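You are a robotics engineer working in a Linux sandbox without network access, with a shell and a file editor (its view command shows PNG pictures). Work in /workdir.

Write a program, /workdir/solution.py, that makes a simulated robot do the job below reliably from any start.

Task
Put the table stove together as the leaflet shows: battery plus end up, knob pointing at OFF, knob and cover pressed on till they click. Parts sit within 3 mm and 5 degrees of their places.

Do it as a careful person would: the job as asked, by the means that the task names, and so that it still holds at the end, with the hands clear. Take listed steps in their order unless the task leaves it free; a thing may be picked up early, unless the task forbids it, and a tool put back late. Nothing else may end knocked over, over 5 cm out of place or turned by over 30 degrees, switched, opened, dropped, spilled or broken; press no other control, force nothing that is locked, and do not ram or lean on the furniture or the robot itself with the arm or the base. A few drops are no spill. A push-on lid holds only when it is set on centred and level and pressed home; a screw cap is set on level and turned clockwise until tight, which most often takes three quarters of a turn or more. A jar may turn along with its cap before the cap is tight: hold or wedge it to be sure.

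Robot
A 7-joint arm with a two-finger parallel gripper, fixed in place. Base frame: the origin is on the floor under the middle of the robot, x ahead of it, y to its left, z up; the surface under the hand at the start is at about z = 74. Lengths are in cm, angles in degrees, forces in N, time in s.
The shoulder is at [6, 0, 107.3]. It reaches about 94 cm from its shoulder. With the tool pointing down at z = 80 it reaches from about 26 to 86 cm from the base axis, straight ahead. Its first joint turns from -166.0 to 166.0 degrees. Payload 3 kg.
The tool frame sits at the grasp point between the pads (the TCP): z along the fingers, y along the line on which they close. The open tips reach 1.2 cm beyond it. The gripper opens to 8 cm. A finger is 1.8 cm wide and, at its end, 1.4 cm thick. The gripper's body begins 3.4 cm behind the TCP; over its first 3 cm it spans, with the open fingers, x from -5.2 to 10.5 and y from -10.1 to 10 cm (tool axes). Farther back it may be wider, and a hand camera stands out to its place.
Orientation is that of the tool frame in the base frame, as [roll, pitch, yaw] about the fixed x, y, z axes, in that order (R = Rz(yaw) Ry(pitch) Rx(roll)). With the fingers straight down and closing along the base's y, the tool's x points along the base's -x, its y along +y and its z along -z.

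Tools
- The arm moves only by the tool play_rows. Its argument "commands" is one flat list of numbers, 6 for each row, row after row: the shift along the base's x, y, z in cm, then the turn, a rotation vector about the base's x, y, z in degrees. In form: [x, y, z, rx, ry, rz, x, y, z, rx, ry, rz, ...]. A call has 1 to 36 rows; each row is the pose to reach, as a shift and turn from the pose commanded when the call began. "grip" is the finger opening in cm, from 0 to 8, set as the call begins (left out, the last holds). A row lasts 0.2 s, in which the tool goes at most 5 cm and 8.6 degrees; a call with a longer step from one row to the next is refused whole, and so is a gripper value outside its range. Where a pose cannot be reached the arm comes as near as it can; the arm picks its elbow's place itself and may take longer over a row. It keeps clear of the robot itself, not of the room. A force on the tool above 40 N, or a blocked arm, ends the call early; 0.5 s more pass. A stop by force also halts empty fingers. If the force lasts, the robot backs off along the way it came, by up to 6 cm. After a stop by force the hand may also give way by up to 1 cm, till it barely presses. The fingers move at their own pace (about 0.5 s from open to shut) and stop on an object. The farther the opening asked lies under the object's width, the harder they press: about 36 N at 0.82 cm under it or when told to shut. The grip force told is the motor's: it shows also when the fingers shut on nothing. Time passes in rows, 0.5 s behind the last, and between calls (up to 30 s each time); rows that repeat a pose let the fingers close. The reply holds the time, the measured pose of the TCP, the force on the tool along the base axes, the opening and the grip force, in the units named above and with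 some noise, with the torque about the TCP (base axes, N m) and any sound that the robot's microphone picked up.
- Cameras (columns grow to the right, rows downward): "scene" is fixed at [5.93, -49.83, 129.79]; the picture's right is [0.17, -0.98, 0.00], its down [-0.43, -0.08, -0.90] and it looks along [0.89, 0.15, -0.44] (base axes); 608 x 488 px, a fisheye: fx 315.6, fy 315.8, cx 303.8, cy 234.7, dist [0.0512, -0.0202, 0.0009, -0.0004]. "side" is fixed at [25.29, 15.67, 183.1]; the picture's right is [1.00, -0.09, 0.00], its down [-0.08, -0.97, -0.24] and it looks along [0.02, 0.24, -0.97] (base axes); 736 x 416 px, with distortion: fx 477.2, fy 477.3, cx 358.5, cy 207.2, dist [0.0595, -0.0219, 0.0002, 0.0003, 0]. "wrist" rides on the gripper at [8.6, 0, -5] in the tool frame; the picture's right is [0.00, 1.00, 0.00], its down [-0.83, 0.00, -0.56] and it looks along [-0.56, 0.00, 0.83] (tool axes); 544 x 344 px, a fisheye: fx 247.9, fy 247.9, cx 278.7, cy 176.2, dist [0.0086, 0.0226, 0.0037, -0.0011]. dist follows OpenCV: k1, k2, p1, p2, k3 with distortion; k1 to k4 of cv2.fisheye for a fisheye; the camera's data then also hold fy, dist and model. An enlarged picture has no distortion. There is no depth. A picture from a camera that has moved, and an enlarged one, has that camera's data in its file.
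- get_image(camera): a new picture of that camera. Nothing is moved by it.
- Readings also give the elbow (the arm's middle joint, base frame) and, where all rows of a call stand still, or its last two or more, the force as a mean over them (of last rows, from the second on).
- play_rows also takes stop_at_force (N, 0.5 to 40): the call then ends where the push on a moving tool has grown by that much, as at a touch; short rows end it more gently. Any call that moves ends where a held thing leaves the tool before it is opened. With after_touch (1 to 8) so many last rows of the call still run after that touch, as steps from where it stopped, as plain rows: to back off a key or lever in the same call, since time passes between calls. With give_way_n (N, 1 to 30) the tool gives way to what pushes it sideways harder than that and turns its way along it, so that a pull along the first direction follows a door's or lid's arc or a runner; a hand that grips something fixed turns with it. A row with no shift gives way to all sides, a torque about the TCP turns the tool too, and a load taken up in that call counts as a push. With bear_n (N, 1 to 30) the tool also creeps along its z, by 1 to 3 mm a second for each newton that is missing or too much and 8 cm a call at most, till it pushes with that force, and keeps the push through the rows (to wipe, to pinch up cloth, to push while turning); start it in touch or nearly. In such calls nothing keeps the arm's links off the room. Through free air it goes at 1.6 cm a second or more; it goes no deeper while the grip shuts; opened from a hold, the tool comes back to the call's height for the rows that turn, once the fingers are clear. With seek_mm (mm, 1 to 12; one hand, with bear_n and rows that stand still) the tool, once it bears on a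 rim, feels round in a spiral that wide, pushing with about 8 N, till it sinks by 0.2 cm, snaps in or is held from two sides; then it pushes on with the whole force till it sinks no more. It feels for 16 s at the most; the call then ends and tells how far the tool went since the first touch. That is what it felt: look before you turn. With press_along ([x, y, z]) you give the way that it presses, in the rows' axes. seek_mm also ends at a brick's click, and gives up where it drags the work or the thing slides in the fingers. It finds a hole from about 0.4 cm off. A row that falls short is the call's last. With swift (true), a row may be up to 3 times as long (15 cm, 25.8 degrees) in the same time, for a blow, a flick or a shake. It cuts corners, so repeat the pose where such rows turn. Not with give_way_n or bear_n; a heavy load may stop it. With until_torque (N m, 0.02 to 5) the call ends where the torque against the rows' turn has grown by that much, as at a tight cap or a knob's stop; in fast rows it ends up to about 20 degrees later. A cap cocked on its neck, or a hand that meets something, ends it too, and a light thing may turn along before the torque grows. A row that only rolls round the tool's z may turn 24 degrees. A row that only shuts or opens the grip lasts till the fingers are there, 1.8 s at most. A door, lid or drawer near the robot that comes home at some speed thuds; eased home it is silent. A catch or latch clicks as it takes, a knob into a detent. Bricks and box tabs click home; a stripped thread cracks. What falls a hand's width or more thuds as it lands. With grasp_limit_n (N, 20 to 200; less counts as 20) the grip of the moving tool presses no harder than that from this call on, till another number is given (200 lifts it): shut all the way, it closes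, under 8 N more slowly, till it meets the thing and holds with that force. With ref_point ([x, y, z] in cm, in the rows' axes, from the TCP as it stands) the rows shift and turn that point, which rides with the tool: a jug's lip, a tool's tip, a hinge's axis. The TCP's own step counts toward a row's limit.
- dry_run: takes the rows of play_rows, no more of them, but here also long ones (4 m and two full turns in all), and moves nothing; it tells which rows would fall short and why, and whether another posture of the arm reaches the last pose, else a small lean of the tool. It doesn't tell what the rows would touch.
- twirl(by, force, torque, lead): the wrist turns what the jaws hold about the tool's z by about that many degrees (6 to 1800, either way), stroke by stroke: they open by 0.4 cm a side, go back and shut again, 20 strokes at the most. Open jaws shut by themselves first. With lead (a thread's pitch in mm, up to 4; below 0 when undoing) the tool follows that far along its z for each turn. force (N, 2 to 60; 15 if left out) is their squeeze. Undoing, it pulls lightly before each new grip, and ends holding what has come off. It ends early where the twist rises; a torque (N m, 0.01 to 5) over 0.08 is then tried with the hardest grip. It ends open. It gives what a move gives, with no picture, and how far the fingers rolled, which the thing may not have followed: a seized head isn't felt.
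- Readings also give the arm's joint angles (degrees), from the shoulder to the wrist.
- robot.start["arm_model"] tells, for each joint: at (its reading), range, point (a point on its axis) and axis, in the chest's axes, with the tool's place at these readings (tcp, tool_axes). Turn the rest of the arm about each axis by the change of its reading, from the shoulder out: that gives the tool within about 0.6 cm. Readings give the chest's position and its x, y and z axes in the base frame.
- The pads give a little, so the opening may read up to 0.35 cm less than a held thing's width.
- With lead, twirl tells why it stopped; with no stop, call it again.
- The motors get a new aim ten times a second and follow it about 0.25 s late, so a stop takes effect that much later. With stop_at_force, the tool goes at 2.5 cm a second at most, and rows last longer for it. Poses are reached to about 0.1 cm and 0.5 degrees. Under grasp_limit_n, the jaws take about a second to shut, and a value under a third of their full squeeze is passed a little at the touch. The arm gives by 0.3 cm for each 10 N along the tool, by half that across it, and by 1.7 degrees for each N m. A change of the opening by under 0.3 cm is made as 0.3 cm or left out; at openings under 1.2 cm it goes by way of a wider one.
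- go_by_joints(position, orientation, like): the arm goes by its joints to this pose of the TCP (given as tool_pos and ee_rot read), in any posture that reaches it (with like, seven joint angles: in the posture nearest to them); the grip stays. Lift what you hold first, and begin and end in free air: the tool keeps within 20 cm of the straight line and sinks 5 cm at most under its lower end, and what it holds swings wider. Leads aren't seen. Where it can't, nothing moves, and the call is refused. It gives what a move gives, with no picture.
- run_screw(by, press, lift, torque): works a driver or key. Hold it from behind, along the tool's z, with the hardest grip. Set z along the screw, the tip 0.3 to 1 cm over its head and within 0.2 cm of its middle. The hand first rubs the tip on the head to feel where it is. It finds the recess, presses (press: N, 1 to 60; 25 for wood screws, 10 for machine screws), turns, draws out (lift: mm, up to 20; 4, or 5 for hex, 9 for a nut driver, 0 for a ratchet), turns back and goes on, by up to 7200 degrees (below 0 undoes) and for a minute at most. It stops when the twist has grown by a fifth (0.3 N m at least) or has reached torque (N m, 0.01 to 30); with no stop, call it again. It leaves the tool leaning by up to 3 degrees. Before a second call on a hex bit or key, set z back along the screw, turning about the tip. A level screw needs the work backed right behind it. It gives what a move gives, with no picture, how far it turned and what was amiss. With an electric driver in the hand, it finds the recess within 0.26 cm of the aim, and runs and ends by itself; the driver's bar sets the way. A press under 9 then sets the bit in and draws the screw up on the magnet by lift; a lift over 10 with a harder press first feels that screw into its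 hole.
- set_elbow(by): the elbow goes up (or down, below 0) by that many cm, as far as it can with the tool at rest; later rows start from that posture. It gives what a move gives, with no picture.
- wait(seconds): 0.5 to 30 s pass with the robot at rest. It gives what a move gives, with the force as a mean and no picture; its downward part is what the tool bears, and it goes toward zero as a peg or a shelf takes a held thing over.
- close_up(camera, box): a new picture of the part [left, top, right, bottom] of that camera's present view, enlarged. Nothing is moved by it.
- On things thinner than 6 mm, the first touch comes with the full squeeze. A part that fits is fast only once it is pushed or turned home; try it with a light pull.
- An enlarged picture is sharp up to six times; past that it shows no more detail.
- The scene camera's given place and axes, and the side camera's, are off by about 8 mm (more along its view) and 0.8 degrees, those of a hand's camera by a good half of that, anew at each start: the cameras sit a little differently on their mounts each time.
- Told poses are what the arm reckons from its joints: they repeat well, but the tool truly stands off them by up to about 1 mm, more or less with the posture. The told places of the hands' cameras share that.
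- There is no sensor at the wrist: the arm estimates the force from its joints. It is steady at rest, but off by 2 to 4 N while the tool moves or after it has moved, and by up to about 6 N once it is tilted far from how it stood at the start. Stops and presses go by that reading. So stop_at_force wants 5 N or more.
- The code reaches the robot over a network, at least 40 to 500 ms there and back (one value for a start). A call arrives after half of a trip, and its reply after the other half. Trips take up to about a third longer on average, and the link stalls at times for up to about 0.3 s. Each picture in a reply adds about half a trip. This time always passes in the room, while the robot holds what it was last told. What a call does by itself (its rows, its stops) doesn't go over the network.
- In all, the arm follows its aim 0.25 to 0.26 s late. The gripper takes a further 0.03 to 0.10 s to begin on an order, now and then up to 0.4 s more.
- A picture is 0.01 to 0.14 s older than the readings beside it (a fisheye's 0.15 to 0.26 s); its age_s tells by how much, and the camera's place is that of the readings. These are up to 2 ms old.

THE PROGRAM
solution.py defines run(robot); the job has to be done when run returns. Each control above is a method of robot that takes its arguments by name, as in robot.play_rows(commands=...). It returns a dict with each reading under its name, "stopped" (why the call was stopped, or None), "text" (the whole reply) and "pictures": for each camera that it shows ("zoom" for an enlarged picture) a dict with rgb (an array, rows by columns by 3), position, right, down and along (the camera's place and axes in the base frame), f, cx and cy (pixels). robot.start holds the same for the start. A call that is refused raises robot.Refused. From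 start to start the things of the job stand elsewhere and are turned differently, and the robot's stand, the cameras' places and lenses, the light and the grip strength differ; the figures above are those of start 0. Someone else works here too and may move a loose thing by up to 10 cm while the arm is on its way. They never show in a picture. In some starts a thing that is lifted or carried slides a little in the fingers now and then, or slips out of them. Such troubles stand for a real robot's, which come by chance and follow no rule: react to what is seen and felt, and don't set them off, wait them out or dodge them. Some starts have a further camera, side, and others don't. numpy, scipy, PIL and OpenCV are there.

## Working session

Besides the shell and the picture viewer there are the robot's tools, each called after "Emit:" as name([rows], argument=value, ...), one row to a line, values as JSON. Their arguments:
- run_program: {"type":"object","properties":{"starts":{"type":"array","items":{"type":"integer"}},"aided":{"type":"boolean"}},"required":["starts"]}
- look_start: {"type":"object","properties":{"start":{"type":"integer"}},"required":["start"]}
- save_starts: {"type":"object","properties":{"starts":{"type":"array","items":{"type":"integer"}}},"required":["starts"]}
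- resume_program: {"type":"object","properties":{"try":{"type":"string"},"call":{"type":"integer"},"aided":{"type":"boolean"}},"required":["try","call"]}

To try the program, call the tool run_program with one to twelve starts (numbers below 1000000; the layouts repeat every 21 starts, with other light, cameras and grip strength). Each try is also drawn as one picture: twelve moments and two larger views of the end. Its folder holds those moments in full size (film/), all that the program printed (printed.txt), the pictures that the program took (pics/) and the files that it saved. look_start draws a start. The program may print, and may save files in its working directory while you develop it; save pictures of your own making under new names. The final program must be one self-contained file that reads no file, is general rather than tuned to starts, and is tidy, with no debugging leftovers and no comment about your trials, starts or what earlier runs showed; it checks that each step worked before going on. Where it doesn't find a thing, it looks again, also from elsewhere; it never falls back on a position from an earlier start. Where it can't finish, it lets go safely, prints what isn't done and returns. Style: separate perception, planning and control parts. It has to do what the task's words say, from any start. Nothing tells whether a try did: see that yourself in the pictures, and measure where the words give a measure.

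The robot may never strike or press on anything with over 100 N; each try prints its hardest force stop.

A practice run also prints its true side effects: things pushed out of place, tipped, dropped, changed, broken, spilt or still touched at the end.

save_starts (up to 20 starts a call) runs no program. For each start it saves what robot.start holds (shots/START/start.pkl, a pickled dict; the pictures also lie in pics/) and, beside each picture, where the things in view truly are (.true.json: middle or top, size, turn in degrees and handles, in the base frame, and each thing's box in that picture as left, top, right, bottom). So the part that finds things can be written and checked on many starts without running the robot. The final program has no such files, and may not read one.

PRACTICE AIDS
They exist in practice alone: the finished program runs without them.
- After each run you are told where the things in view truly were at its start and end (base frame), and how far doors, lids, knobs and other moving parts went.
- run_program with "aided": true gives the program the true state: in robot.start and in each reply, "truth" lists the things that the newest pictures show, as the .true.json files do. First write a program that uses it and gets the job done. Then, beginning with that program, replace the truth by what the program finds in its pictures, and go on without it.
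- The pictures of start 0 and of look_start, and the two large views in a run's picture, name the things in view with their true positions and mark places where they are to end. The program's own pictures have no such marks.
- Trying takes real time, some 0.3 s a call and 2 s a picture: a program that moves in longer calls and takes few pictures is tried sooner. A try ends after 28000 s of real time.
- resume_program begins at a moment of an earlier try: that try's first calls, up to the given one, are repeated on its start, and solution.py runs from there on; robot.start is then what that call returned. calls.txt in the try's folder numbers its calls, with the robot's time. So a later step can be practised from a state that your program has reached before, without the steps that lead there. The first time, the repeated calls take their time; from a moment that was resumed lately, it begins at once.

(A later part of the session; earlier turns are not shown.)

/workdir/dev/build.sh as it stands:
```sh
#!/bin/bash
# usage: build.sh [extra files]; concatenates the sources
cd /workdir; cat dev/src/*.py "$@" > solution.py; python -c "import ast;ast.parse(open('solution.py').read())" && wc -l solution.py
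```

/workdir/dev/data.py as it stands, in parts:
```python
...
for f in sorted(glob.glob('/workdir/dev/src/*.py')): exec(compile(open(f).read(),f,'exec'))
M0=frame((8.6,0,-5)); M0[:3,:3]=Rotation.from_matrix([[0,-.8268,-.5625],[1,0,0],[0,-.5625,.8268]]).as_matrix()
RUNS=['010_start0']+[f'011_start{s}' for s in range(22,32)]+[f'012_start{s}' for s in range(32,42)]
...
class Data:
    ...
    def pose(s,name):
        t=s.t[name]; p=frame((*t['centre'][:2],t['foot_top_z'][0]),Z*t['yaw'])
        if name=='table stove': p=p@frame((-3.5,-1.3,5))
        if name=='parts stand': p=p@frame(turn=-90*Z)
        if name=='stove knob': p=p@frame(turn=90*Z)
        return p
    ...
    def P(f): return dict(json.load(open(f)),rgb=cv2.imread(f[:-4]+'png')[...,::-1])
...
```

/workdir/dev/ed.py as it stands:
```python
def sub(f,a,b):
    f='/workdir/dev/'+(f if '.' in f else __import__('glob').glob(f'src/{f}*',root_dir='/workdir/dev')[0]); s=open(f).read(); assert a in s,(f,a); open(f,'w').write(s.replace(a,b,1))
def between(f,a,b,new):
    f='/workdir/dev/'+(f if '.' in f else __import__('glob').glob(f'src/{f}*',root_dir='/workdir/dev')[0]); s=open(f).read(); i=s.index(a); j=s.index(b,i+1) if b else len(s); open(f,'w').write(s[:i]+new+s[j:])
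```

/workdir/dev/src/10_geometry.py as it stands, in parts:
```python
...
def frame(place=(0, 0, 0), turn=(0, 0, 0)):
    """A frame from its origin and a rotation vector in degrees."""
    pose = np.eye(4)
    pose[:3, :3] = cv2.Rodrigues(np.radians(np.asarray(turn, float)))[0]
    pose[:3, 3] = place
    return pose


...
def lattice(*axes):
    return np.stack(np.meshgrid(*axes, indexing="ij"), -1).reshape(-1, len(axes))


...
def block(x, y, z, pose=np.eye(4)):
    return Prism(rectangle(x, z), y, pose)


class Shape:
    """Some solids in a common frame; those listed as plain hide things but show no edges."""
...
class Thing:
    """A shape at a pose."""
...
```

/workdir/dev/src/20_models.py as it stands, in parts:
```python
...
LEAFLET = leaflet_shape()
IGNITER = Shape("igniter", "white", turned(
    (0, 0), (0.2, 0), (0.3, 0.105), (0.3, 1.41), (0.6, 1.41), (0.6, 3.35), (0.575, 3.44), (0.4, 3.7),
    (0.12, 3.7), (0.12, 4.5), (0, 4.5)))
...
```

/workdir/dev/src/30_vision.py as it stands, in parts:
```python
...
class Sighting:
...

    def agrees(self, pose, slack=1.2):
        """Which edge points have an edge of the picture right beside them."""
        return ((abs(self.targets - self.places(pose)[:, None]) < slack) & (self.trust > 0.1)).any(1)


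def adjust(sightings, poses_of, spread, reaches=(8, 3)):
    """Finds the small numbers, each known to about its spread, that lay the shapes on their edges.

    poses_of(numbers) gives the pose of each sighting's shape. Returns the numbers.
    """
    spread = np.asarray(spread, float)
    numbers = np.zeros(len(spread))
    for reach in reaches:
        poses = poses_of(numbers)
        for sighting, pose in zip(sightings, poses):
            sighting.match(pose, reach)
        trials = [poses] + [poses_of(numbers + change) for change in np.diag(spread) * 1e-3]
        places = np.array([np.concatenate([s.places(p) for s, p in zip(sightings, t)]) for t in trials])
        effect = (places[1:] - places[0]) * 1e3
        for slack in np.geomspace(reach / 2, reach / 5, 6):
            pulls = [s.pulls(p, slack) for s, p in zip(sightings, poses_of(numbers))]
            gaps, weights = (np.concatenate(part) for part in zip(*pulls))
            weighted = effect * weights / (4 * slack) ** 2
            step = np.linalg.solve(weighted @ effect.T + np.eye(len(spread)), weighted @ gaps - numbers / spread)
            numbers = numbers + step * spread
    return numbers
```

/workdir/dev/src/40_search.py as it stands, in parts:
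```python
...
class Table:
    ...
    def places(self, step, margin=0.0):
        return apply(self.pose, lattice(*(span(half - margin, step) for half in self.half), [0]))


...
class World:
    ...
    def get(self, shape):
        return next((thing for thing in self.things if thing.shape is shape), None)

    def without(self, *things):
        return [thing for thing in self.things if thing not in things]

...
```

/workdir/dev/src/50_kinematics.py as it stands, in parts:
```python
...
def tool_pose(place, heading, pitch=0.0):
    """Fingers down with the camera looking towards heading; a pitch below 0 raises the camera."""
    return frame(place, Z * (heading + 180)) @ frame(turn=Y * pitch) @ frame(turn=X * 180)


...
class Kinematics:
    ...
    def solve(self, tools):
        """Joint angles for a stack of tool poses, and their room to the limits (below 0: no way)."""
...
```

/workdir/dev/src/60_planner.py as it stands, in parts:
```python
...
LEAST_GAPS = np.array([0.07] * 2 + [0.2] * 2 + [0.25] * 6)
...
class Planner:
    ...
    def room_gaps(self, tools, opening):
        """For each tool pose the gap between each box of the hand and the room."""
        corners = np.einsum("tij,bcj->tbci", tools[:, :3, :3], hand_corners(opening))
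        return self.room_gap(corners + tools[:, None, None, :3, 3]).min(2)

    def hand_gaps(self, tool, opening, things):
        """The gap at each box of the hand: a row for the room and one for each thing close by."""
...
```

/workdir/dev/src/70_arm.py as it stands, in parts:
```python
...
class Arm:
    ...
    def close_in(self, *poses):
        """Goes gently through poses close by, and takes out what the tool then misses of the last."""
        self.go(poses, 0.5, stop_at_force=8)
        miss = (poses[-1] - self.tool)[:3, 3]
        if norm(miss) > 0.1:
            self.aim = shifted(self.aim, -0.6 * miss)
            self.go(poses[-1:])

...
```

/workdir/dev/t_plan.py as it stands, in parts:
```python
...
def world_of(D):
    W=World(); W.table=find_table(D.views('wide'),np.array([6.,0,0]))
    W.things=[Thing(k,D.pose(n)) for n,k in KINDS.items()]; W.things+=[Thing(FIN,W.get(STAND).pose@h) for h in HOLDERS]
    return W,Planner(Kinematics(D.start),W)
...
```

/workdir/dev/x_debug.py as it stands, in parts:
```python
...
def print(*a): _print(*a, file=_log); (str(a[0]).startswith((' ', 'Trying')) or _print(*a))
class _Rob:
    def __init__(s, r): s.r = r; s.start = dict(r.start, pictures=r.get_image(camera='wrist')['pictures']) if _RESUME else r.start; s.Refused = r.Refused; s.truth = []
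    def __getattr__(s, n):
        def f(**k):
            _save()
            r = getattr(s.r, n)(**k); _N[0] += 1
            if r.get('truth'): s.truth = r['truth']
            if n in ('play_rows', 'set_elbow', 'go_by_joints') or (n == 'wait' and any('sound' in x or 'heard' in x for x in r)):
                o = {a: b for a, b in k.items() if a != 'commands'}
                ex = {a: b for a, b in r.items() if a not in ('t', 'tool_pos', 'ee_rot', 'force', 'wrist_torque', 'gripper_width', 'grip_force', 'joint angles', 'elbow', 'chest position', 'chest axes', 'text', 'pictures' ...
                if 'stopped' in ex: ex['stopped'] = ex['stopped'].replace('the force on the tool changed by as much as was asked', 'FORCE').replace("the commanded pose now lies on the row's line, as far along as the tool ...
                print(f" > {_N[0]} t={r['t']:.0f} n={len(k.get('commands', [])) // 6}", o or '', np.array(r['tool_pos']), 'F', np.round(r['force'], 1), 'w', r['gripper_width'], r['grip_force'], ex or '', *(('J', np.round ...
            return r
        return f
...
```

View /workdir/tmp/m.jpg

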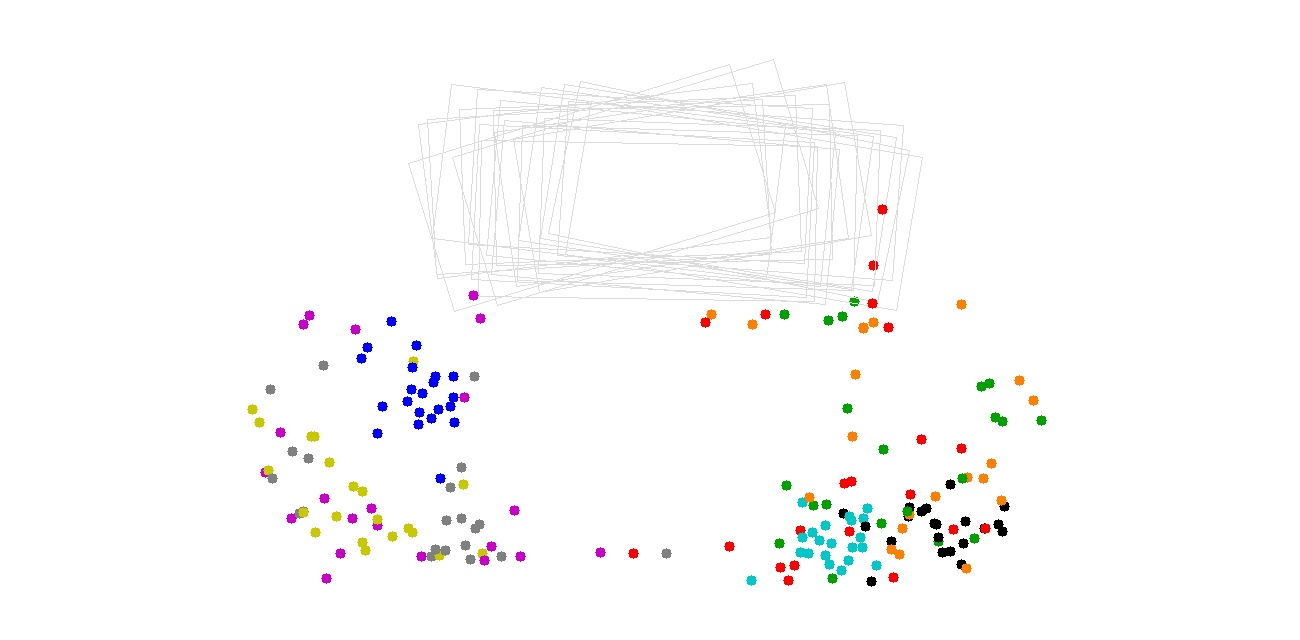

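```bash
cd /workdir/runs; grep -h "out of reach" 03[4-9]*/trace.txt 040*/trace.txt | wc -l; grep "out of reach" 03[4-9]*/trace.txt 040*/trace.txt | sed "s/\/trace.txt: >//; s/'out of reach, approached as far as the arm can'//; s/  */ /g; s/stop_at_force/sf/" | cut -c1-230 | awk 'NR%2==0' | head -24
```

```text
83
034_start42 48 t=104 n=0 {'by': 30} [40.74 21. 85.36] F [-0.5 -0.3 0.7] w 7.99 0.1 {: 'row 1'} J [ 84 8 -51 148 12 37 -8]
034_start42 66 t=130 n=0 {'by': 30} [40.1 20.64 78.95] F [ 1.6 -2.5 0. ] w 1.1 36.2 {: 'row 1'} J [ 64 20 -34 144 49 40 17]
034_start42 485 t=891 n=0 {'by': 30} [34.7 29.8 93.63] F [0.8 0.1 1.2] w 7.54 0.0 {: 'row 1'} J [ 87 -6 -48 144 22 54 -133]
034_start42 537 t=986 n=0 {'by': 30} [45.32 18.32 77.89] F [ 0.2 -1.9 0. ] w 4.99 36.4 {: 'row 1'}
034_start45 524 t=1094 n=0 {'by': 30} [39.09 25.16 89.26] F [-1.5 0.7 -0.5] w 8.0 0.1 {: 'row 1'} J [ -13 0 49 148 11 40 -146]
034_start45 537 t=1117 n=0 {'by': 30} [ 36.62 38.83 101.55] F [-0.8 -1. -2. ] w 8.0 0.1 {: 'row 1'} J [ 5 -6 49 132 -6 54 -77]
034_start45 548 t=1137 n=0 {'by': 30} [25.09 41.14 97.97] F [-1.2 -1.1 -0.2] w 8.0 0.0 {: 'row 1'} J [ 18 -10 44 141 22 51 62]
034_start60 72 t=127 n=0 {'by': 30} [30. 39.01 90.22] F [ 0.1 -0.8 -0.8] w 2.19 0.1 {: 'row 1'} J [100 2 -41 145 3 33 -19]
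034_start61 154 t=296 n=0 {'by': 30} [43.36 46.54 90.59] F [ 0.9 -1.6 0.7] w 2.09 0.1 {: 'row 1'} J [ 18 26 30 114 9 48 -107]
034_start61 580 t=1150 n=0 {'by': 30} [25.3 86.6 81.89] F [ 0.1 -0.3 -1.2] w 3.2 35.8 {: 'row 1'}
034_start62 52 t=106 n=0 {'by': 30} [43.44 10.28 88.85] F [ 0.8 0.9 -0.4] w 7.99 0.1 {: 'row 1'} J [ 72 2 -63 146 26 52 -150]
034_start62 63 t=124 n=0 {'by': 30} [38.53 21.46 88.42] F [-1.2 1. -0.2] w 7.99 0.0 {: 'row 1'} J [ 83 8 -51 140 13 60 -178]
035_start48 411 t=800 n=0 {'by': 30} [22.54 43.41 97.44] F [ 1.7 -0.1 -0.2] w 7.55 0.1 {: 'row 1'} J [ 30 -6 36 140 18 49 66]
035_start49 350 t=799 n=0 {'by': 30} [ 56.47 -28.12 83.83] F [ 1.9 -0.9 -1.1] w 6.54 30.2 {: 'row 1'} J [ 4 29 -30 125 -61 26 -56]
035_start49 390 t=890 n=0 {'by': 30} [ 56.61 -33.05 83.7 ] F [ 1.5 -0.6 -1.9] w 6.54 29.9 {: 'row 1'} J [ -4 32 -28 119 11 28 -128]
035_start49 412 t=942 n=0 {'by': 30} [48.72 -7.8 96.86] F [ 2. 0. -1.3] w 7.56 0.0 {: 'row 1'} J [ 34 -8 -44 140 -6 56 5]
035_start49 458 t=1040 n=0 {'by': 30} [59.27 3.33 90.01] F [ 0.2 0.2 -0.7] w 4.2 0.0 {: 'row 1'}
035_start50 559 t=1009 n=0 {'by': 30} [49.5 -0.21 89.88] F [ 1.2 1.7 -3.9] w 4.18 0.0 {: 'row 1'} J [ 64 3 -62 144 -5 42 -36]
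035_start51 350 t=630 n=0 {'by': 30} [45.24 36.56 90.59] F [-0.9 0.3 -0.6] w 8.0 0.1 {: 'row 1'} J [103 17 -58 140 -18 15 69]
035_start51 406 t=837 n=0 {'by': 30} [43.46 32.95 90.89] F [ 0.2 -1.6 0.8] w 8.0 0.2 {: 'row 1'} J [ 81 14 -40 129 11 51 -8]
035_start51 524 t=1194 n=0 {'by': 30} [46.55 40.67 89.5 ] F [-1.6 -1.4 0.3] w 8.0 0.1 {: 'row 1'} J [ 8 19 37 137 10 6 -40]
035_start51 737 t=1805 n=0 {'by': 30} [49.87 49.1 89.82] F [-2.8 -1.1 -0.9] w 8.0 0.0 {: 'row 1'}
035_start51 1438 t=3749 n=0 {'by': 30} [71.52 42.36 98.62] F [-3.6 -1.9 0.2] w 8.0 0.1 {: 'row 1'}
035_start51 1913 t=5242 n=0 {'by': 30} [81.51 36.68 89.32] F [-2.3 -2.4 0. ] w 8.0 0.1 {: 'row 1'}
```

```bash
cd /workdir/runs; grep "out of reach" 0[234]*/trace.txt | grep -v "'by'" | sed "s/\/trace.txt: >//; s/'out of reach, approached as far as the arm can'//; s/  */ /g; s/stop_at_force/sf/" | cut -c1-250 | head -12
```

```text
021_start2 479 t=742 n=10 [28.34 47.19 88.04] F [-0.2 0.8 -2.2] w 0.18 35.1 {: 'row 3 (row 3: joint 1 at its end (1 is at the shoulder); short by 2.6 cm and 3.0 degrees)'}
021_start3 439 t=714 n=13 [26.43 46.49 88.14] F [-0.8 -0.7 -2.5] w 0.14 36.9 {: 'row 3 (row 3: joint 1 at its end (1 is at the shoulder); short by 2.6 cm and 2.0 degrees)'}
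021_start3 443 t=723 n=11 [25.99 46.37 87.16] F [ 0.1 0.4 -0.5] w 7.96 0.0 {: 'row 5 (row 5: joint 1, 2 at its end (1 is at the shoulder); short by 1.1 cm and 0.0 degrees)'}
022_start3 273 t=599 n=7 [ 65.07 36.37 100.85] F [ 0.7 -0.7 -0.8] w 7.99 0.0 {: 'row 3 (row 3: the arm is stretched; short by 1.1 cm and 0.0 degrees)'}
022_start3 274 t=630 n=7 [ 64.92 36.27 101.87] F [ 0. -0.6 -1.5] w 7.99 0.0 {: 'row 2 (row 2: the arm is stretched; short by 1.0 cm and 0.0 degrees)'}
022_start3 275 t=661 n=7 [ 64.83 36.21 102.85] F [-0.8 0. -2.3] w 7.99 0.0 {: 'row 2 (row 2: the arm is stretched; short by 1.0 cm and 0.0 degrees)'}
022_start3 276 t=692 n=7 [ 64.62 36.13 103.79] F [-0.5 -0.6 -0.6] w 7.99 0.0 {: 'row 2 (row 2: the arm is stretched; short by 1.1 cm and 0.0 degrees)'}
022_start3 277 t=723 n=7 [ 64.48 36.01 104.72] F [-0.1 -0.3 -0.3] w 7.99 0.1 {: 'row 2 (row 2: the arm is stretched; short by 1.1 cm and 0.0 degrees)'}
022_start3 278 t=754 n=7 [ 64.36 35.93 105.08] F [ 0.5 -1.3 -0.7] w 7.99 0.0 {: 'row 1 (row 1: the arm is stretched; short by 0.7 cm and 0.0 degrees)'}
022_start3 279 t=786 n=7 [ 64.1 35.77 105.97] F [-0.1 -0.2 -1.1] w 7.99 0.0 {: 'row 2 (row 2: the arm is stretched; short by 1.1 cm and 0.0 degrees)'}
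022_start3 280 t=817 n=7 [ 63.96 35.76 106.93] F [ 0.1 -0.3 -0.8] w 7.99 0.0 {: 'row 2 (row 2: the arm is stretched; short by 1.1 cm and 0.0 degrees)'}
022_start3 281 t=848 n=7 [ 63.87 35.71 107.35] F [-0.1 -0.4 -1. ] w 7.99 0.1 {: 'row 1 (row 1: the arm is stretched; short by 0.5 cm and 0.0 degrees)'}
```

```bash
cd /workdir/dev; cat > t22.py <<'E'
from t_plan import *
np.set_printoptions(precision=1,suppress=True,linewidth=200)
D=Data(16); W,P=world_of(D); ig=W.get(IGNITER); lf=W.get(LEAFLET); K=P.kinematics
rest=W.without(ig,lf)
G=lattice(range(120,260,5),range(-75,-29,5),range(-30,31,10),(2.9,3.6,4.6))
T=np.array([tool_pose(ig.pose[:3,3]+Z*z,h+25,p)@frame(turn=X*s) for h,p,s,z in G])
top=T[:,:3,3]-T[:,:3,2]*20.7; d=K.shoulder-top; along=(d*T[:,:3,2]).sum(1); across=norm(d-along[:,None]*T[:,:3,2],axis=1); dist=np.hypot(along,across-8.8)
ok=(P.room_gaps(T,2.0)>=LEAST_GAPS).all(1)&(dist<71.9); G,T,dist=G[ok],T[ok],dist[ok]; J,room=K.solve(T)
for dx,dy,a in ((0,4.4,8.5),(-1.5,4.1,7),(-3.1,3.1,3.6),(-4.4,0,-3),(0,7,13)):
    sheet=Thing(Shape('s','white',[block((-21,21),(0,30.5),(-.2,.2),frame((0,-9.7,.4),X*59))]),lf.pose@frame((dx,dy,0),Z*a))
    gap=np.array([P.hand_gaps(t,2.0,[sheet,*rest])[1:].min(initial=9) for t in T]); print((dx,dy,a))
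    for z in (2.9,3.6,4.6):
      for s in (0,30):
        I=np.where((G[:,3]==z)&(abs(G[:,2])<=s))[0]; i=I[gap[I].argmax()]; print('  ',G[i],'gap %.1f dist %.1f room %.0f'%(gap[i],dist[i],room[i]),J[i].round())
E
python t22.py
```

```text
(0, 4.4, 8.5)
   [150.  -60.    0.    2.9] gap 0.0 dist 71.6 room 9 [ 27.  90.  -3.  29. -76.  27. -85.]
   [225.  -55.  -10.    2.9] gap 0.0 dist 71.8 room -1 [  22.   94.    6.   23.   60.   30. -209.]
   [205.  -60.    0.    3.6] gap 0.1 dist 71.2 room -1 [  24.   99.    4.    9.   60.   25. -209.]
   [250.  -30.  -30.    3.6] gap 0.1 dist 71.8 room 12 [24. 87.  1. 32. 32. 25. 93.]
   [205.  -60.    0.    4.6] gap 0.1 dist 70.9 room -1 [  24.   99.    4.    6.   57.   27. -209.]
   [250.  -35.  -30.    4.6] gap 0.1 dist 71.4 room 15 [24. 84.  2. 37. 43. 24. 84.]
(-1.5, 4.1, 7)
   [210.  -55.    0.    2.9] gap 0.6 dist 71.7 room -1 [  23.   96.    4.   19.   57.   28. -209.]
   [200.  -55.   10.    2.9] gap 0.7 dist 71.8 room -1 [  23.   94.    4.   22.   60.   29. -209.]
   [215.  -55.    0.    3.6] gap 0.7 dist 71.8 room -1 [  22.   93.    5.   23.   59.   33. -209.]
   [205.  -60.   10.    3.6] gap 0.7 dist 71.8 room -1 [  21.   93.    5.   22.   69.   34. -209.]
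   [220.  -60.    0.    4.6] gap 1.2 dist 71.9 room -1 [  20.   91.    5.   25.   67.   38. -209.]
   [220.  -60.    0.    4.6] gap 1.2 dist 71.9 room -1 [  20.   91.    5.   25.   67.   38. -209.]
(-3.1, 3.1, 3.6)
   [210.  -55.    0.    2.9] gap 0.5 dist 71.7 room -1 [  23.   96.    4.   19.   57.   28. -209.]
   [190.  -55.   20.    2.9] gap 1.0 dist 71.9 room -1 [  22.   93.    5.   23.   64.   31. -209.]
   [215.  -55.    0.    3.6] gap 1.4 dist 71.8 room -1 [  22.   93.    5.   23.   59.   33. -209.]
   [240.  -50.  -20.    3.6] gap 1.5 dist 71.9 room -1 [  22.   92.    6.   23.   53.   32. -209.]
   [215.  -55.    0.    4.6] gap 1.9 dist 71.5 room -1 [  22.   96.    4.   16.   55.   35. -209.]
   [195.  -55.   20.    4.6] gap 2.3 dist 71.8 room -1 [  21.   92.    4.   23.   63.   37. -209.]
(-4.4, 0, -3)
   [150.  -60.    0.    2.9] gap 0.0 dist 71.6 room 9 [ 27.  90.  -3.  29. -76.  27. -85.]
   [125.  -60.   20.    2.9] gap 0.0 dist 71.7 room 5 [ 28.  93.  -3.  25. -77.  30. -72.]
   [145.  -70.    0.    3.6] gap 0.0 dist 71.6 room 7 [ 30.  91.  -4.  27. -91.  35. -69.]
   [120.  -60.   20.    3.6] gap 0.0 dist 71.9 room -1 [ 29.  98.  -4.  15. -69.  36. -78.]
   [140.  -70.    0.    4.6] gap 0.0 dist 71.9 room -1 [ 31.  87.  -4.  32. -88.  40. -68.]
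   [255.  -55.  -30.    4.6] gap 0.2 dist 71.9 room -1 [21. 90.  3. 26. 70. 38. 66.]
(0, 7, 13)
   [210.  -55.    0.    2.9] gap 1.6 dist 71.7 room -1 [  23.   96.    4.   19.   57.   28. -209.]
   [200.  -55.   10.    2.9] gap 1.7 dist 71.8 room -1 [  23.   94.    4.   22.   60.   29. -209.]
   [215.  -55.    0.    3.6] gap 2.1 dist 71.8 room -1 [  22.   93.    5.   23.   59.   33. -209.]
   [215.  -55.    0.    3.6] gap 2.1 dist 71.8 room -1 [  22.   93.    5.   23.   59.   33. -209.]
   [215.  -55.    0.    4.6] gap 2.6 dist 71.5 room -1 [  22.   96.    4.   16.   55.   35. -209.]
   [195.  -55.   20.    4.6] gap 2.7 dist 71.8 room -1 [  21.   92.    4.   23.   63.   37. -209.]
```

```bash
cd /workdir; : > dev/x_opt.py; dev/build.sh dev/x_debug.py dev/x_opt.py; df -h /workdir | tail -1
```

```text
2549 solution.py
/dev/vda        252G   13G   69G  16% /
```

Emit:
run_program(starts=[59,65,66,67,68,69,70], aided=true)

```text
start 59: the program ran to its end; ended at 1548 s after 739 calls; force stops 0; side effects: none; picture: runs/045_start59/film.png
truly, at the start (base frame, cm): table stove middle [38.0, 38.0, 77.5], turned -45.0 degrees; igniter middle [56.7, 10.5, 76.2], turned 59.0 degrees; flame probe middle [68.6, 29.1, 76.4], turned 85.0 degrees; burner head middle [9.7, 47.5, 76.3], turned 108.0 degrees; flame ring middle [1.8, 69.2, 74.7], turned -33.0 degrees; centre cap middle [48.4, 17.1, 75.2], turned -137.0 degrees; drip pan middle [22.5, 57.1, 75.0], turned 137.0 degrees; support fin middle [58.1, 27.7, 78.7], turned 45.0 degrees; support fin middle [61.7, 24.2, 78.7], turned 45.0 degrees; support fin middle [65.2, 20.6, 78.7], turned 45.0 degrees; support fin middle [68.7, 17.1, 78.7], turned 45.0 degrees; battery middle [35.4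, 66.7, 77.1], turned 42.0 degrees; battery cover middle [57.1, 1.5, 75.4], turned -85.0 degrees; stove knob middle [41.8, 15.1, 75.4], turned -142.0 degrees
truly, at the end (base frame, cm): table stove middle [38.0, 38.0, 77.5], turned -45.0 degrees; igniter middle [35.8, 43.2, 81.6], turned 106.0 degrees; flame probe middle [38.2, 40.7, 81.8], turned 39.0 degrees; burner head middle [34.7, 39.7, 81.7], turned 47.0 degrees; flame ring middle [34.7, 39.7, 83.4], turned -78.0 degrees; centre cap middle [34.7, 39.7, 84.0], turned -153.0 degrees; drip pan middle [34.7, 39.7, 80.0], turned 77.0 degrees; support fin middle [42.2, 39.6, 82.7], turned -1.0 degrees; support fin middle [34.7, 47.1, 82.7], turned 90.0 degrees; support fin middle [27.2, 39.6, 82.7], turned 180.0 degrees; support fin middle [34.7, 32.1, 82.7], turned -90.0 degrees; battery middle [49.2, 33.3, 78.3], turned 60.0 degrees; battery cover middle [49.1, 33.3, 80.5], turned -11.0 degrees; stove knob middle [40.9, 25.1, 80.6], turned -45.0 degrees
The stove is put together.
VERDICT ok
real 1682s cpu 160s

start 65: the program ran to its end; ended at 1210 s after 576 calls; force stops 0; side effects: none; picture: runs/045_start65/film.png
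truly, at the start (base frame, cm): table stove middle [38.0, 38.0, 77.5], turned -45.0 degrees; igniter middle [48.2, 12.6, 76.2], turned -118.0 degrees; flame probe middle [55.0, 44.0, 76.4], turned -125.0 degrees; burner head middle [14.8, 47.8, 76.3], turned 19.0 degrees; flame ring middle [3.9, 54.4, 74.7], turned 163.0 degrees; centre cap middle [73.7, 13.4, 75.2], turned 55.0 degrees; drip pan middle [24.7, 59.2, 75.0], turned -45.0 degrees; support fin middle [57.4, 26.9, 78.7], turned 44.0 degrees; support fin middle [60.9, 23.3, 78.7], turned 44.0 degrees; support fin middle [64.3, 19.8, 78.7], turned 44.0 degrees; support fin middle [67.8, 16.2, 78.7], turned 44.0 degrees; battery middle [22.0, 73.9, 77.1], turned -98.0 degrees; battery cover middle [54.7, 8.7, 75.4], turned -141.0 degrees; stove knob middle [43.5, 16.1, 75.4], turned -2.0 degrees; parts stand middle [60.7, 19.7, 75.2], turned -46.0 degrees; leaflet middle [64.7, 56.5, 87.3], turned -53.0 degrees
truly, at the end (base frame, cm): table stove middle [38.0, 38.0, 77.5], turned -45.0 degrees; igniter middle [35.8, 43.2, 81.6], turned -57.0 degrees; flame probe middle [38.2, 40.7, 81.8], turned -170.0 degrees; burner head middle [34.6, 39.6, 81.7], turned -41.0 degrees; flame ring middle [34.6, 39.6, 83.4], turned 133.0 degrees; centre cap middle [34.6, 39.6, 84.0], turned -5.0 degrees; drip pan middle [34.6, 39.6, 80.0], turned -90.0 degrees; support fin middle [42.1, 39.6, 82.7], turned 0.0 degrees; support fin middle [34.7, 47.1, 82.7], turned 90.0 degrees; support fin middle [27.2, 39.6, 82.7], turned -180.0 degrees; support fin middle [34.6, 32.1, 82.7], turned -90.0 degrees; battery middle [49.2, 33.3, 78.3], turned -93.0 degrees; battery cover middle [49.1, 33.3, 80.5], turned -81.0 degrees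; stove knob middle [40.9, 25.1, 80.6], turned -45.0 degrees
The stove is put together.
VERDICT ok
real 1342s cpu 132s

start 66: the program ran to its end; ended at 1115 s after 598 calls; force stops 0; side effects: none; picture: runs/045_start66/film.png
truly, at the start (base frame, cm): table stove middle [37.8, 38.4, 77.5], turned -52.0 degrees; igniter middle [62.4, 14.3, 77.2], turned -31.0 degrees; flame probe middle [50.3, 6.2, 76.4], turned -41.0 degrees; burner head middle [15.9, 46.0, 76.3], turned -41.0 degrees; flame ring middle [9.3, 51.2, 74.7], turned 116.0 degrees; centre cap middle [68.7, 32.4, 75.2], turned -122.0 degrees; drip pan middle [17.7, 65.0, 75.0], turned 152.0 degrees; support fin middle [57.2, 28.1, 78.7], turned 45.0 degrees; support fin middle [60.7, 24.6, 78.7], turned 45.0 degrees; support fin middle [64.3, 21.1, 78.7], turned 45.0 degrees; support fin middle [67.8, 17.5, 78.7], turned 45.0 degrees; battery middle [1.6, 69.5, 77.1], turned -173.0 degrees; battery cover middle [55.3, 4.2, 75.4], turned 131.0 degrees; stove knob middle [51.5, 13.0, 75.4], turned 119.0 degrees
truly, at the end (base frame, cm): table stove middle [37.8, 38.4, 77.5], turned -52.0 degrees; igniter middle [36.2, 43.7, 81.6], turned 7.0 degrees; flame probe middle [38.4, 41.0, 81.8], turned 102.0 degrees; burner head middle [34.6, 40.3, 81.7], turned -108.0 degrees; flame ring middle [34.6, 40.3, 83.4], turned 80.0 degrees; centre cap middle [34.6, 40.4, 84.0], turned 80.0 degrees; drip pan middle [34.7, 40.3, 80.0], turned 83.0 degrees; support fin middle [42.1, 39.4, 82.7], turned -7.0 degrees; support fin middle [35.5, 47.8, 82.7], turned 83.0 degrees; support fin middle [27.2, 41.2, 82.7], turned 173.0 degrees; support fin middle [33.8, 32.9, 82.7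], turned -97.0 degrees; battery middle [48.4, 32.4, 78.3], turned 145.0 degrees; battery cover middle [48.3, 32.4, 80.5], turned -176.0 degrees; stove knob middle [39.2, 25.2, 80.6], turned -52.0 degrees
The stove is put together.
VERDICT ok
real 1371s cpu 170s

start 67: the program ran to its end; ended at 1092 s after 553 calls; force stops 0; side effects: none; picture: runs/045_start67/film.png
truly, at the start (base frame, cm): table stove middle [38.5, 36.9, 77.5], turned -45.0 degrees; igniter middle [47.7, 4.9, 76.2], turned -174.0 degrees; flame probe middle [64.5, 5.7, 76.4], turned 19.0 degrees; burner head middle [15.0, 41.5, 76.3], turned 121.0 degrees; flame ring middle [7.2, 53.0, 74.7], turned 117.0 degrees; centre cap middle [70.9, 10.1, 75.2], turned -60.0 degrees; drip pan middle [20.5, 63.5, 75.0], turned 25.0 degrees; support fin middle [56.0, 27.3, 78.7], turned 45.0 degrees; support fin middle [59.5, 23.7, 78.7], turned 45.0 degrees; support fin middle [63.0, 20.1, 78.7], turned 45.0 degrees; support fin middle [66.5, 16.6, 78.7], turned 45.0 degrees; battery middle [-0.2, 63.5, 77.1], turned 108.0 degrees; battery cover middle [55.1, 2.2, 75.4], turned 162.0 degrees; stove knob middle [48.4, 11.4, 75.4], turned -167.0 degrees; parts stand middle [59.3, 20.0, 75.2], turned -45.0 degrees
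truly, at the end (base frame, cm): table stove middle [38.5, 36.9, 77.5], turned -45.0 degrees; igniter middle [36.2, 42.0, 81.6], turned -114.0 degrees; flame probe middle [38.6, 39.6, 81.8], turned -28.0 degrees; burner head middle [35.1, 38.4, 81.7], turned 62.0 degrees; flame ring middle [35.0, 38.4, 83.4], turned 88.0 degrees; centre cap middle [35.1, 38.5, 84.0], turned -90.0 degrees; drip pan middle [35.1, 38.5, 80.0], turned -35.0 degrees; support fin middle [42.5, 38.5, 82.7], turned 0.0 degrees; support fin middle [35.0, 46.0, 82.7], turned 91.0 degrees; support fin middle [27.6, 38.4, 82.7], turned -180.0 degrees; support fin middle [35.1, 31.0, 82.7], turned -90.0 degrees; battery middle [49.6, 32.2, 78.3], turned 78.0 degrees; battery cover middle [49.6, 32.2, 80.5], turned -124.0 degrees; stove knob middle [41.4, 24.0, 80.6], turned -45.0 degrees
The stove is put together.
VERDICT ok
real 1311s cpu 122s

start 68: the program ran to its end; ended at 1113 s after 555 calls; force stops 0; side effects: none; picture: runs/045_start68/film.png
truly, at the start (base frame, cm): table stove middle [46.9, 48.0, 77.5], turned -47.0 degrees; igniter middle [43.2, 29.2, 76.2], turned 3.0 degrees; flame probe middle [85.1, 29.9, 76.4], turned -88.0 degrees; burner head middle [20.1, 52.7, 76.3], turned -59.0 degrees; flame ring middle [8.0, 67.2, 74.7], turned -97.0 degrees; centre cap middle [65.3, 24.0, 76.2], turned -2.0 degrees; drip pan middle [29.1, 71.2, 75.0], turned 18.0 degrees; support fin middle [63.9, 36.5, 78.7], turned 52.0 degrees; support fin middle [67.8, 33.4, 78.7], turned 52.0 degrees; support fin middle [71.7, 30.3, 78.7], turned 52.0 degrees; support fin middle [75.6, 27.2, 78.7], turned 52.0 degrees; battery middle [31.3, 40.1, 77.1], turned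 -163.0 degrees; battery cover middle [67.2, 8.2, 75.4], turned -31.0 degrees; stove knob middle [51.6, 21.7, 75.4], turned 34.0 degrees
truly, at the end (base frame, cm): table stove middle [49.1, 52.8, 77.5], turned -48.0 degrees; igniter middle [47.0, 58.0, 81.6], turned 31.0 degrees; flame probe middle [49.4, 55.4, 81.8], turned 0.0 degrees; burner head middle [45.8, 54.5, 81.7], turned -76.0 degrees; flame ring middle [45.7, 54.5, 83.4], turned -130.0 degrees; centre cap middle [45.8, 54.6, 84.0], turned 10.0 degrees; drip pan middle [45.8, 54.5, 80.0], turned -30.0 degrees; support fin middle [53.3, 54.1, 82.7], turned -3.0 degrees; support fin middle [46.2, 62.0, 82.7], turned 87.0 degrees; support fin middle [38.3, 54.9, 82.7], turned 177.0 degrees; support fin middle [45.4, 46.9, 82.7], turned -93.0 degrees; battery middle [59.9, 47.4, 78.3], turned -151.0 degrees; battery cover middle [59.9, 47.5, 80.5], turned 27.0 degrees; stove knob middle [51.3, 39.7, 80.6], turned -48.0 degrees
The stove is put together.
VERDICT ok
real 1273s cpu 111s

start 69: the program ran to its end; ended at 1007 s after 535 calls; force stops 0; side effects: none; picture: runs/045_start69/film.png
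truly, at the start (base frame, cm): table stove middle [41.6, 42.7, 77.5], turned -47.0 degrees; igniter middle [42.3, 19.3, 76.2], turned -123.0 degrees; flame probe middle [70.1, 9.9, 76.4], turned 58.0 degrees; burner head middle [22.9, 56.3, 76.3], turned 2.0 degrees; flame ring middle [12.0, 63.0, 74.7], turned -118.0 degrees; centre cap middle [65.0, 41.4, 75.2], turned -50.0 degrees; drip pan middle [29.7, 71.1, 75.0], turned -38.0 degrees; support fin middle [61.7, 31.3, 78.7], turned 45.0 degrees; support fin middle [65.2, 27.7, 78.7], turned 45.0 degrees; support fin middle [68.7, 24.2, 78.7], turned 45.0 degrees; support fin middle [72.3, 20.6, 78.7], turned 45.0 degrees; battery middle [10.0, 75.4, 77.1], turned 107.0 degrees; battery cover middle [58.6, 3.7, 75.4], turned 136.0 degrees; stove knob middle [51.3, 13.9, 75.4], turned 145.0 degrees; parts stand middle [65.1, 24.0, 75.2], turned -45.0 degrees
truly, at the end (base frame, cm): table stove middle [41.6, 42.7, 77.5], turned -47.0 degrees; igniter middle [39.5, 47.9, 81.6], turned -111.0 degrees; flame probe middle [41.8, 45.4, 81.8], turned 10.0 degrees; burner head middle [38.2, 44.4, 81.7], turned -91.0 degrees; flame ring middle [38.2, 44.4, 83.4], turned -150.0 degrees; centre cap middle [38.2, 44.4, 84.0], turned -23.0 degrees; drip pan middle [38.2, 44.4, 80.0], turned -98.0 degrees; support fin middle [45.7, 44.0, 82.7], turned -2.0 degrees; support fin middle [38.6, 51.9, 82.7], turned 87.0 degrees; support fin middle [30.7, 44.7, 82.7], turned 178.0 degrees; support fin middle [37.9, 36.8, 82.7], turned -93.0 degrees; battery middle [52.5, 37.5, 78.3], turned 88.0 degrees; battery cover middle [52.4, 37.5, 80.5], turned -168.0 degrees; stove knob middle [43.9, 29.7, 80.6], turned -48.0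 degrees
The stove is put together.
VERDICT ok
real 1177s cpu 107s

start 70: the program ran to its end; ended at 1158 s after 632 calls; force stops 0; side effects: none; picture: runs/045_start70/film.png
truly, at the start (base frame, cm): table stove middle [47.8, -0.6, 77.5], turned -3.0 degrees; igniter middle [38.0, -41.6, 76.2], turned -152.0 degrees; flame probe middle [39.7, -32.1, 76.4], turned -164.0 degrees; burner head middle [40.3, 44.1, 76.3], turned 111.0 degrees; flame ring middle [49.9, 42.2, 74.7], turned -53.0 degrees; centre cap middle [55.8, -41.2, 75.2], turned -48.0 degrees; drip pan middle [56.6, 27.3, 75.0], turned -101.0 degrees; support fin middle [56.3, -18.1, 78.7], turned 1.0 degrees; support fin middle [56.4, -23.1, 78.7], turned 1.0 degrees; support fin middle [56.5, -28.1, 78.7], turned 1.0 degrees; support fin middle [56.6, -33.1, 78.7], turned 1.0 degrees; battery middle [34.8, 16.5, 77.1], turned -30.0 degrees; battery cover middle [31.5, -27.3, 75.4], turned 138.0 degrees; stove knob middle [41.3, -18.8, 75.4], turned 87.0 degrees; parts stand middle [53.8, -25.7, 75.2], turned -89.0 degrees
truly, at the end (base frame, cm): table stove middle [47.8, -0.6, 77.5], turned -3.0 degrees; igniter middle [42.7, 1.8, 81.6], turned -140.0 degrees; flame probe middle [46.1, 1.5, 81.8], turned -107.0 degrees; burner head middle [44.2, -1.7, 81.7], turned -42.0 degrees; flame ring middle [44.1, -1.7, 83.4], turned -116.0 degrees; centre cap middle [44.2, -1.7, 84.0], turned 24.0 degrees; drip pan middle [44.3, -1.7, 80.0], turned -60.0 degrees; support fin middle [49.8, 3.3, 82.7], turned 42.0 degrees; support fin middle [39.2, 3.9, 82.7], turned 132.0 degrees; support fin middle [38.6, -6.7, 82.7], turned -138.0 degrees; support fin middle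 [49.3, -7.3, 82.7], turned -48.0 degrees; battery middle [59.3, 3.4, 78.3], turned -64.0 degrees; battery cover middle [59.2, 3.3, 80.5], turned -60.0 degrees; stove knob middle [58.6, -8.3, 80.6], turned -4.0 degrees
The stove is put together.
VERDICT ok
real 1330s cpu 128s
```

```bash
cd /workdir/dev; ./sm.sh 045 | tr -d '\n' | sed 's/==/\n/g' | cut -c1-600; echo; python - <<'E'
from ed import *
between('30',"\n    def agrees(self","\n\ndef adjust","")
s='''Sighting.agrees = lambda s, pose, slack=1.2: ((abs(s.targets - s.places(pose)[:, None]) < slack) & (s.trust > 0.1)).any(1)\n'''
sub('x_debug.py',"class _Rob:",s+"class _Rob:"); sub('data.py',"M0=frame",s+"M0=frame")
E
cat src/*.py > /tmp/clean.py; python - <<'E'
import ast,re,collections
s=open('/tmp/clean.py').read(); t=ast.parse(s); W=collections.Counter(re.findall(r'\w+',s))
names=set()
for n in ast.walk(t):
    if isinstance(n,(ast.FunctionDef,ast.ClassDef)): names.add(n.name)
    if isinstance(n,ast.Name) and isinstance(n.ctx,ast.Store): names.add(n.id)
    if isinstance(n,ast.Attribute) and isinstance(n.ctx,ast.Store): names.add(n.attr)
    if isinstance(n,ast.alias): names.add(n.asname or n.name)
print('once:',[n for n in names if W[n]<2])
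for f in ast.walk(t):
    if isinstance(f,ast.FunctionDef):
        st={n.id for n in ast.walk(f) if isinstance(n,ast.Name) and isinstance(n.ctx,ast.Store)}|{a.arg for a in f.args.args}; ld={n.id for n in ast.walk(f) if isinstance(n,ast.Name) and isinstance(n.ctx,ast.Load)}
        u=st-ld-{'_','self'}
        if u: print('unused',f.name,u)
for i,l in enumerate(s.split('\n')):
    if len(l)>120: print(i+1,len(l),l.strip())
E
```

```text
 045_start59: F40 0.36 0°; F46 0.50 1°; F53 0.49 1°; 161 drip pan gone; F174 0.81 0°; F180 0.82 0°; G178 pan w0.3 p10; G217 ring w5.8 p0;  VERDICT ok;
 045_start65: F44 0.47 0°; F50 0.57 0°; 420 battery gone; F437 0.84 0°; F443 0.78 0°; G441 battery w3.3 p0; G488 cover w5.0 p-0;  VERDICT ok;
 045_start66: 262 fin SLIP; 264 arm stuck (it fell short); G271 fin w6.6 p0; 280 fin gone; G287 fin w6.6 p-19; G338 fin w6.6 p0; G374 fin w6.6 p0; G413 fin w6.6 p-10; G456 battery w3.3 p0;  VERDICT ok;
 045_start67: F50 0.51 0°; F57 0.57 0°;  VERDICT ok;
 045_start68: 56 stove gone; G95 probe w1.2 p20;  VERDICT ok;
 045_start69:  VERDICT ok;
 045_start70: F50 0.40 1°; F58 0.66 0°; 503 battery cover gone; F517 0.83 0°; F526 0.77 0°; G524 cover w5.0 p0; G574 knob w4.0 p-10;  VERDICT ok;

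once: ['run']
unused edges {'eye'}
unused hides {'eye'}
1601 122 cost, number = self.best_station(tools, grip.opening(play), self.world.things, extra + grip.cost, best[0])
1642 123 if gap.min() < min(gaps[0].min(), 0.6) or level != levels[0] or self.world.table.inset(weight + shift) < 5:
1728 128 count = int(max((norm(places[1] - places[0]) + norm(bow)) / 2.5, np.ptp(rolls) / 6, norm(turn_between(*leans)) / 6)) + 2
2116 121 track(views, thing, others, np.multiply(ASKEW_ON_SEAT, (1, 1, 1, 1, 1, 0.05 if is_round(part.shape) else 1)))
```

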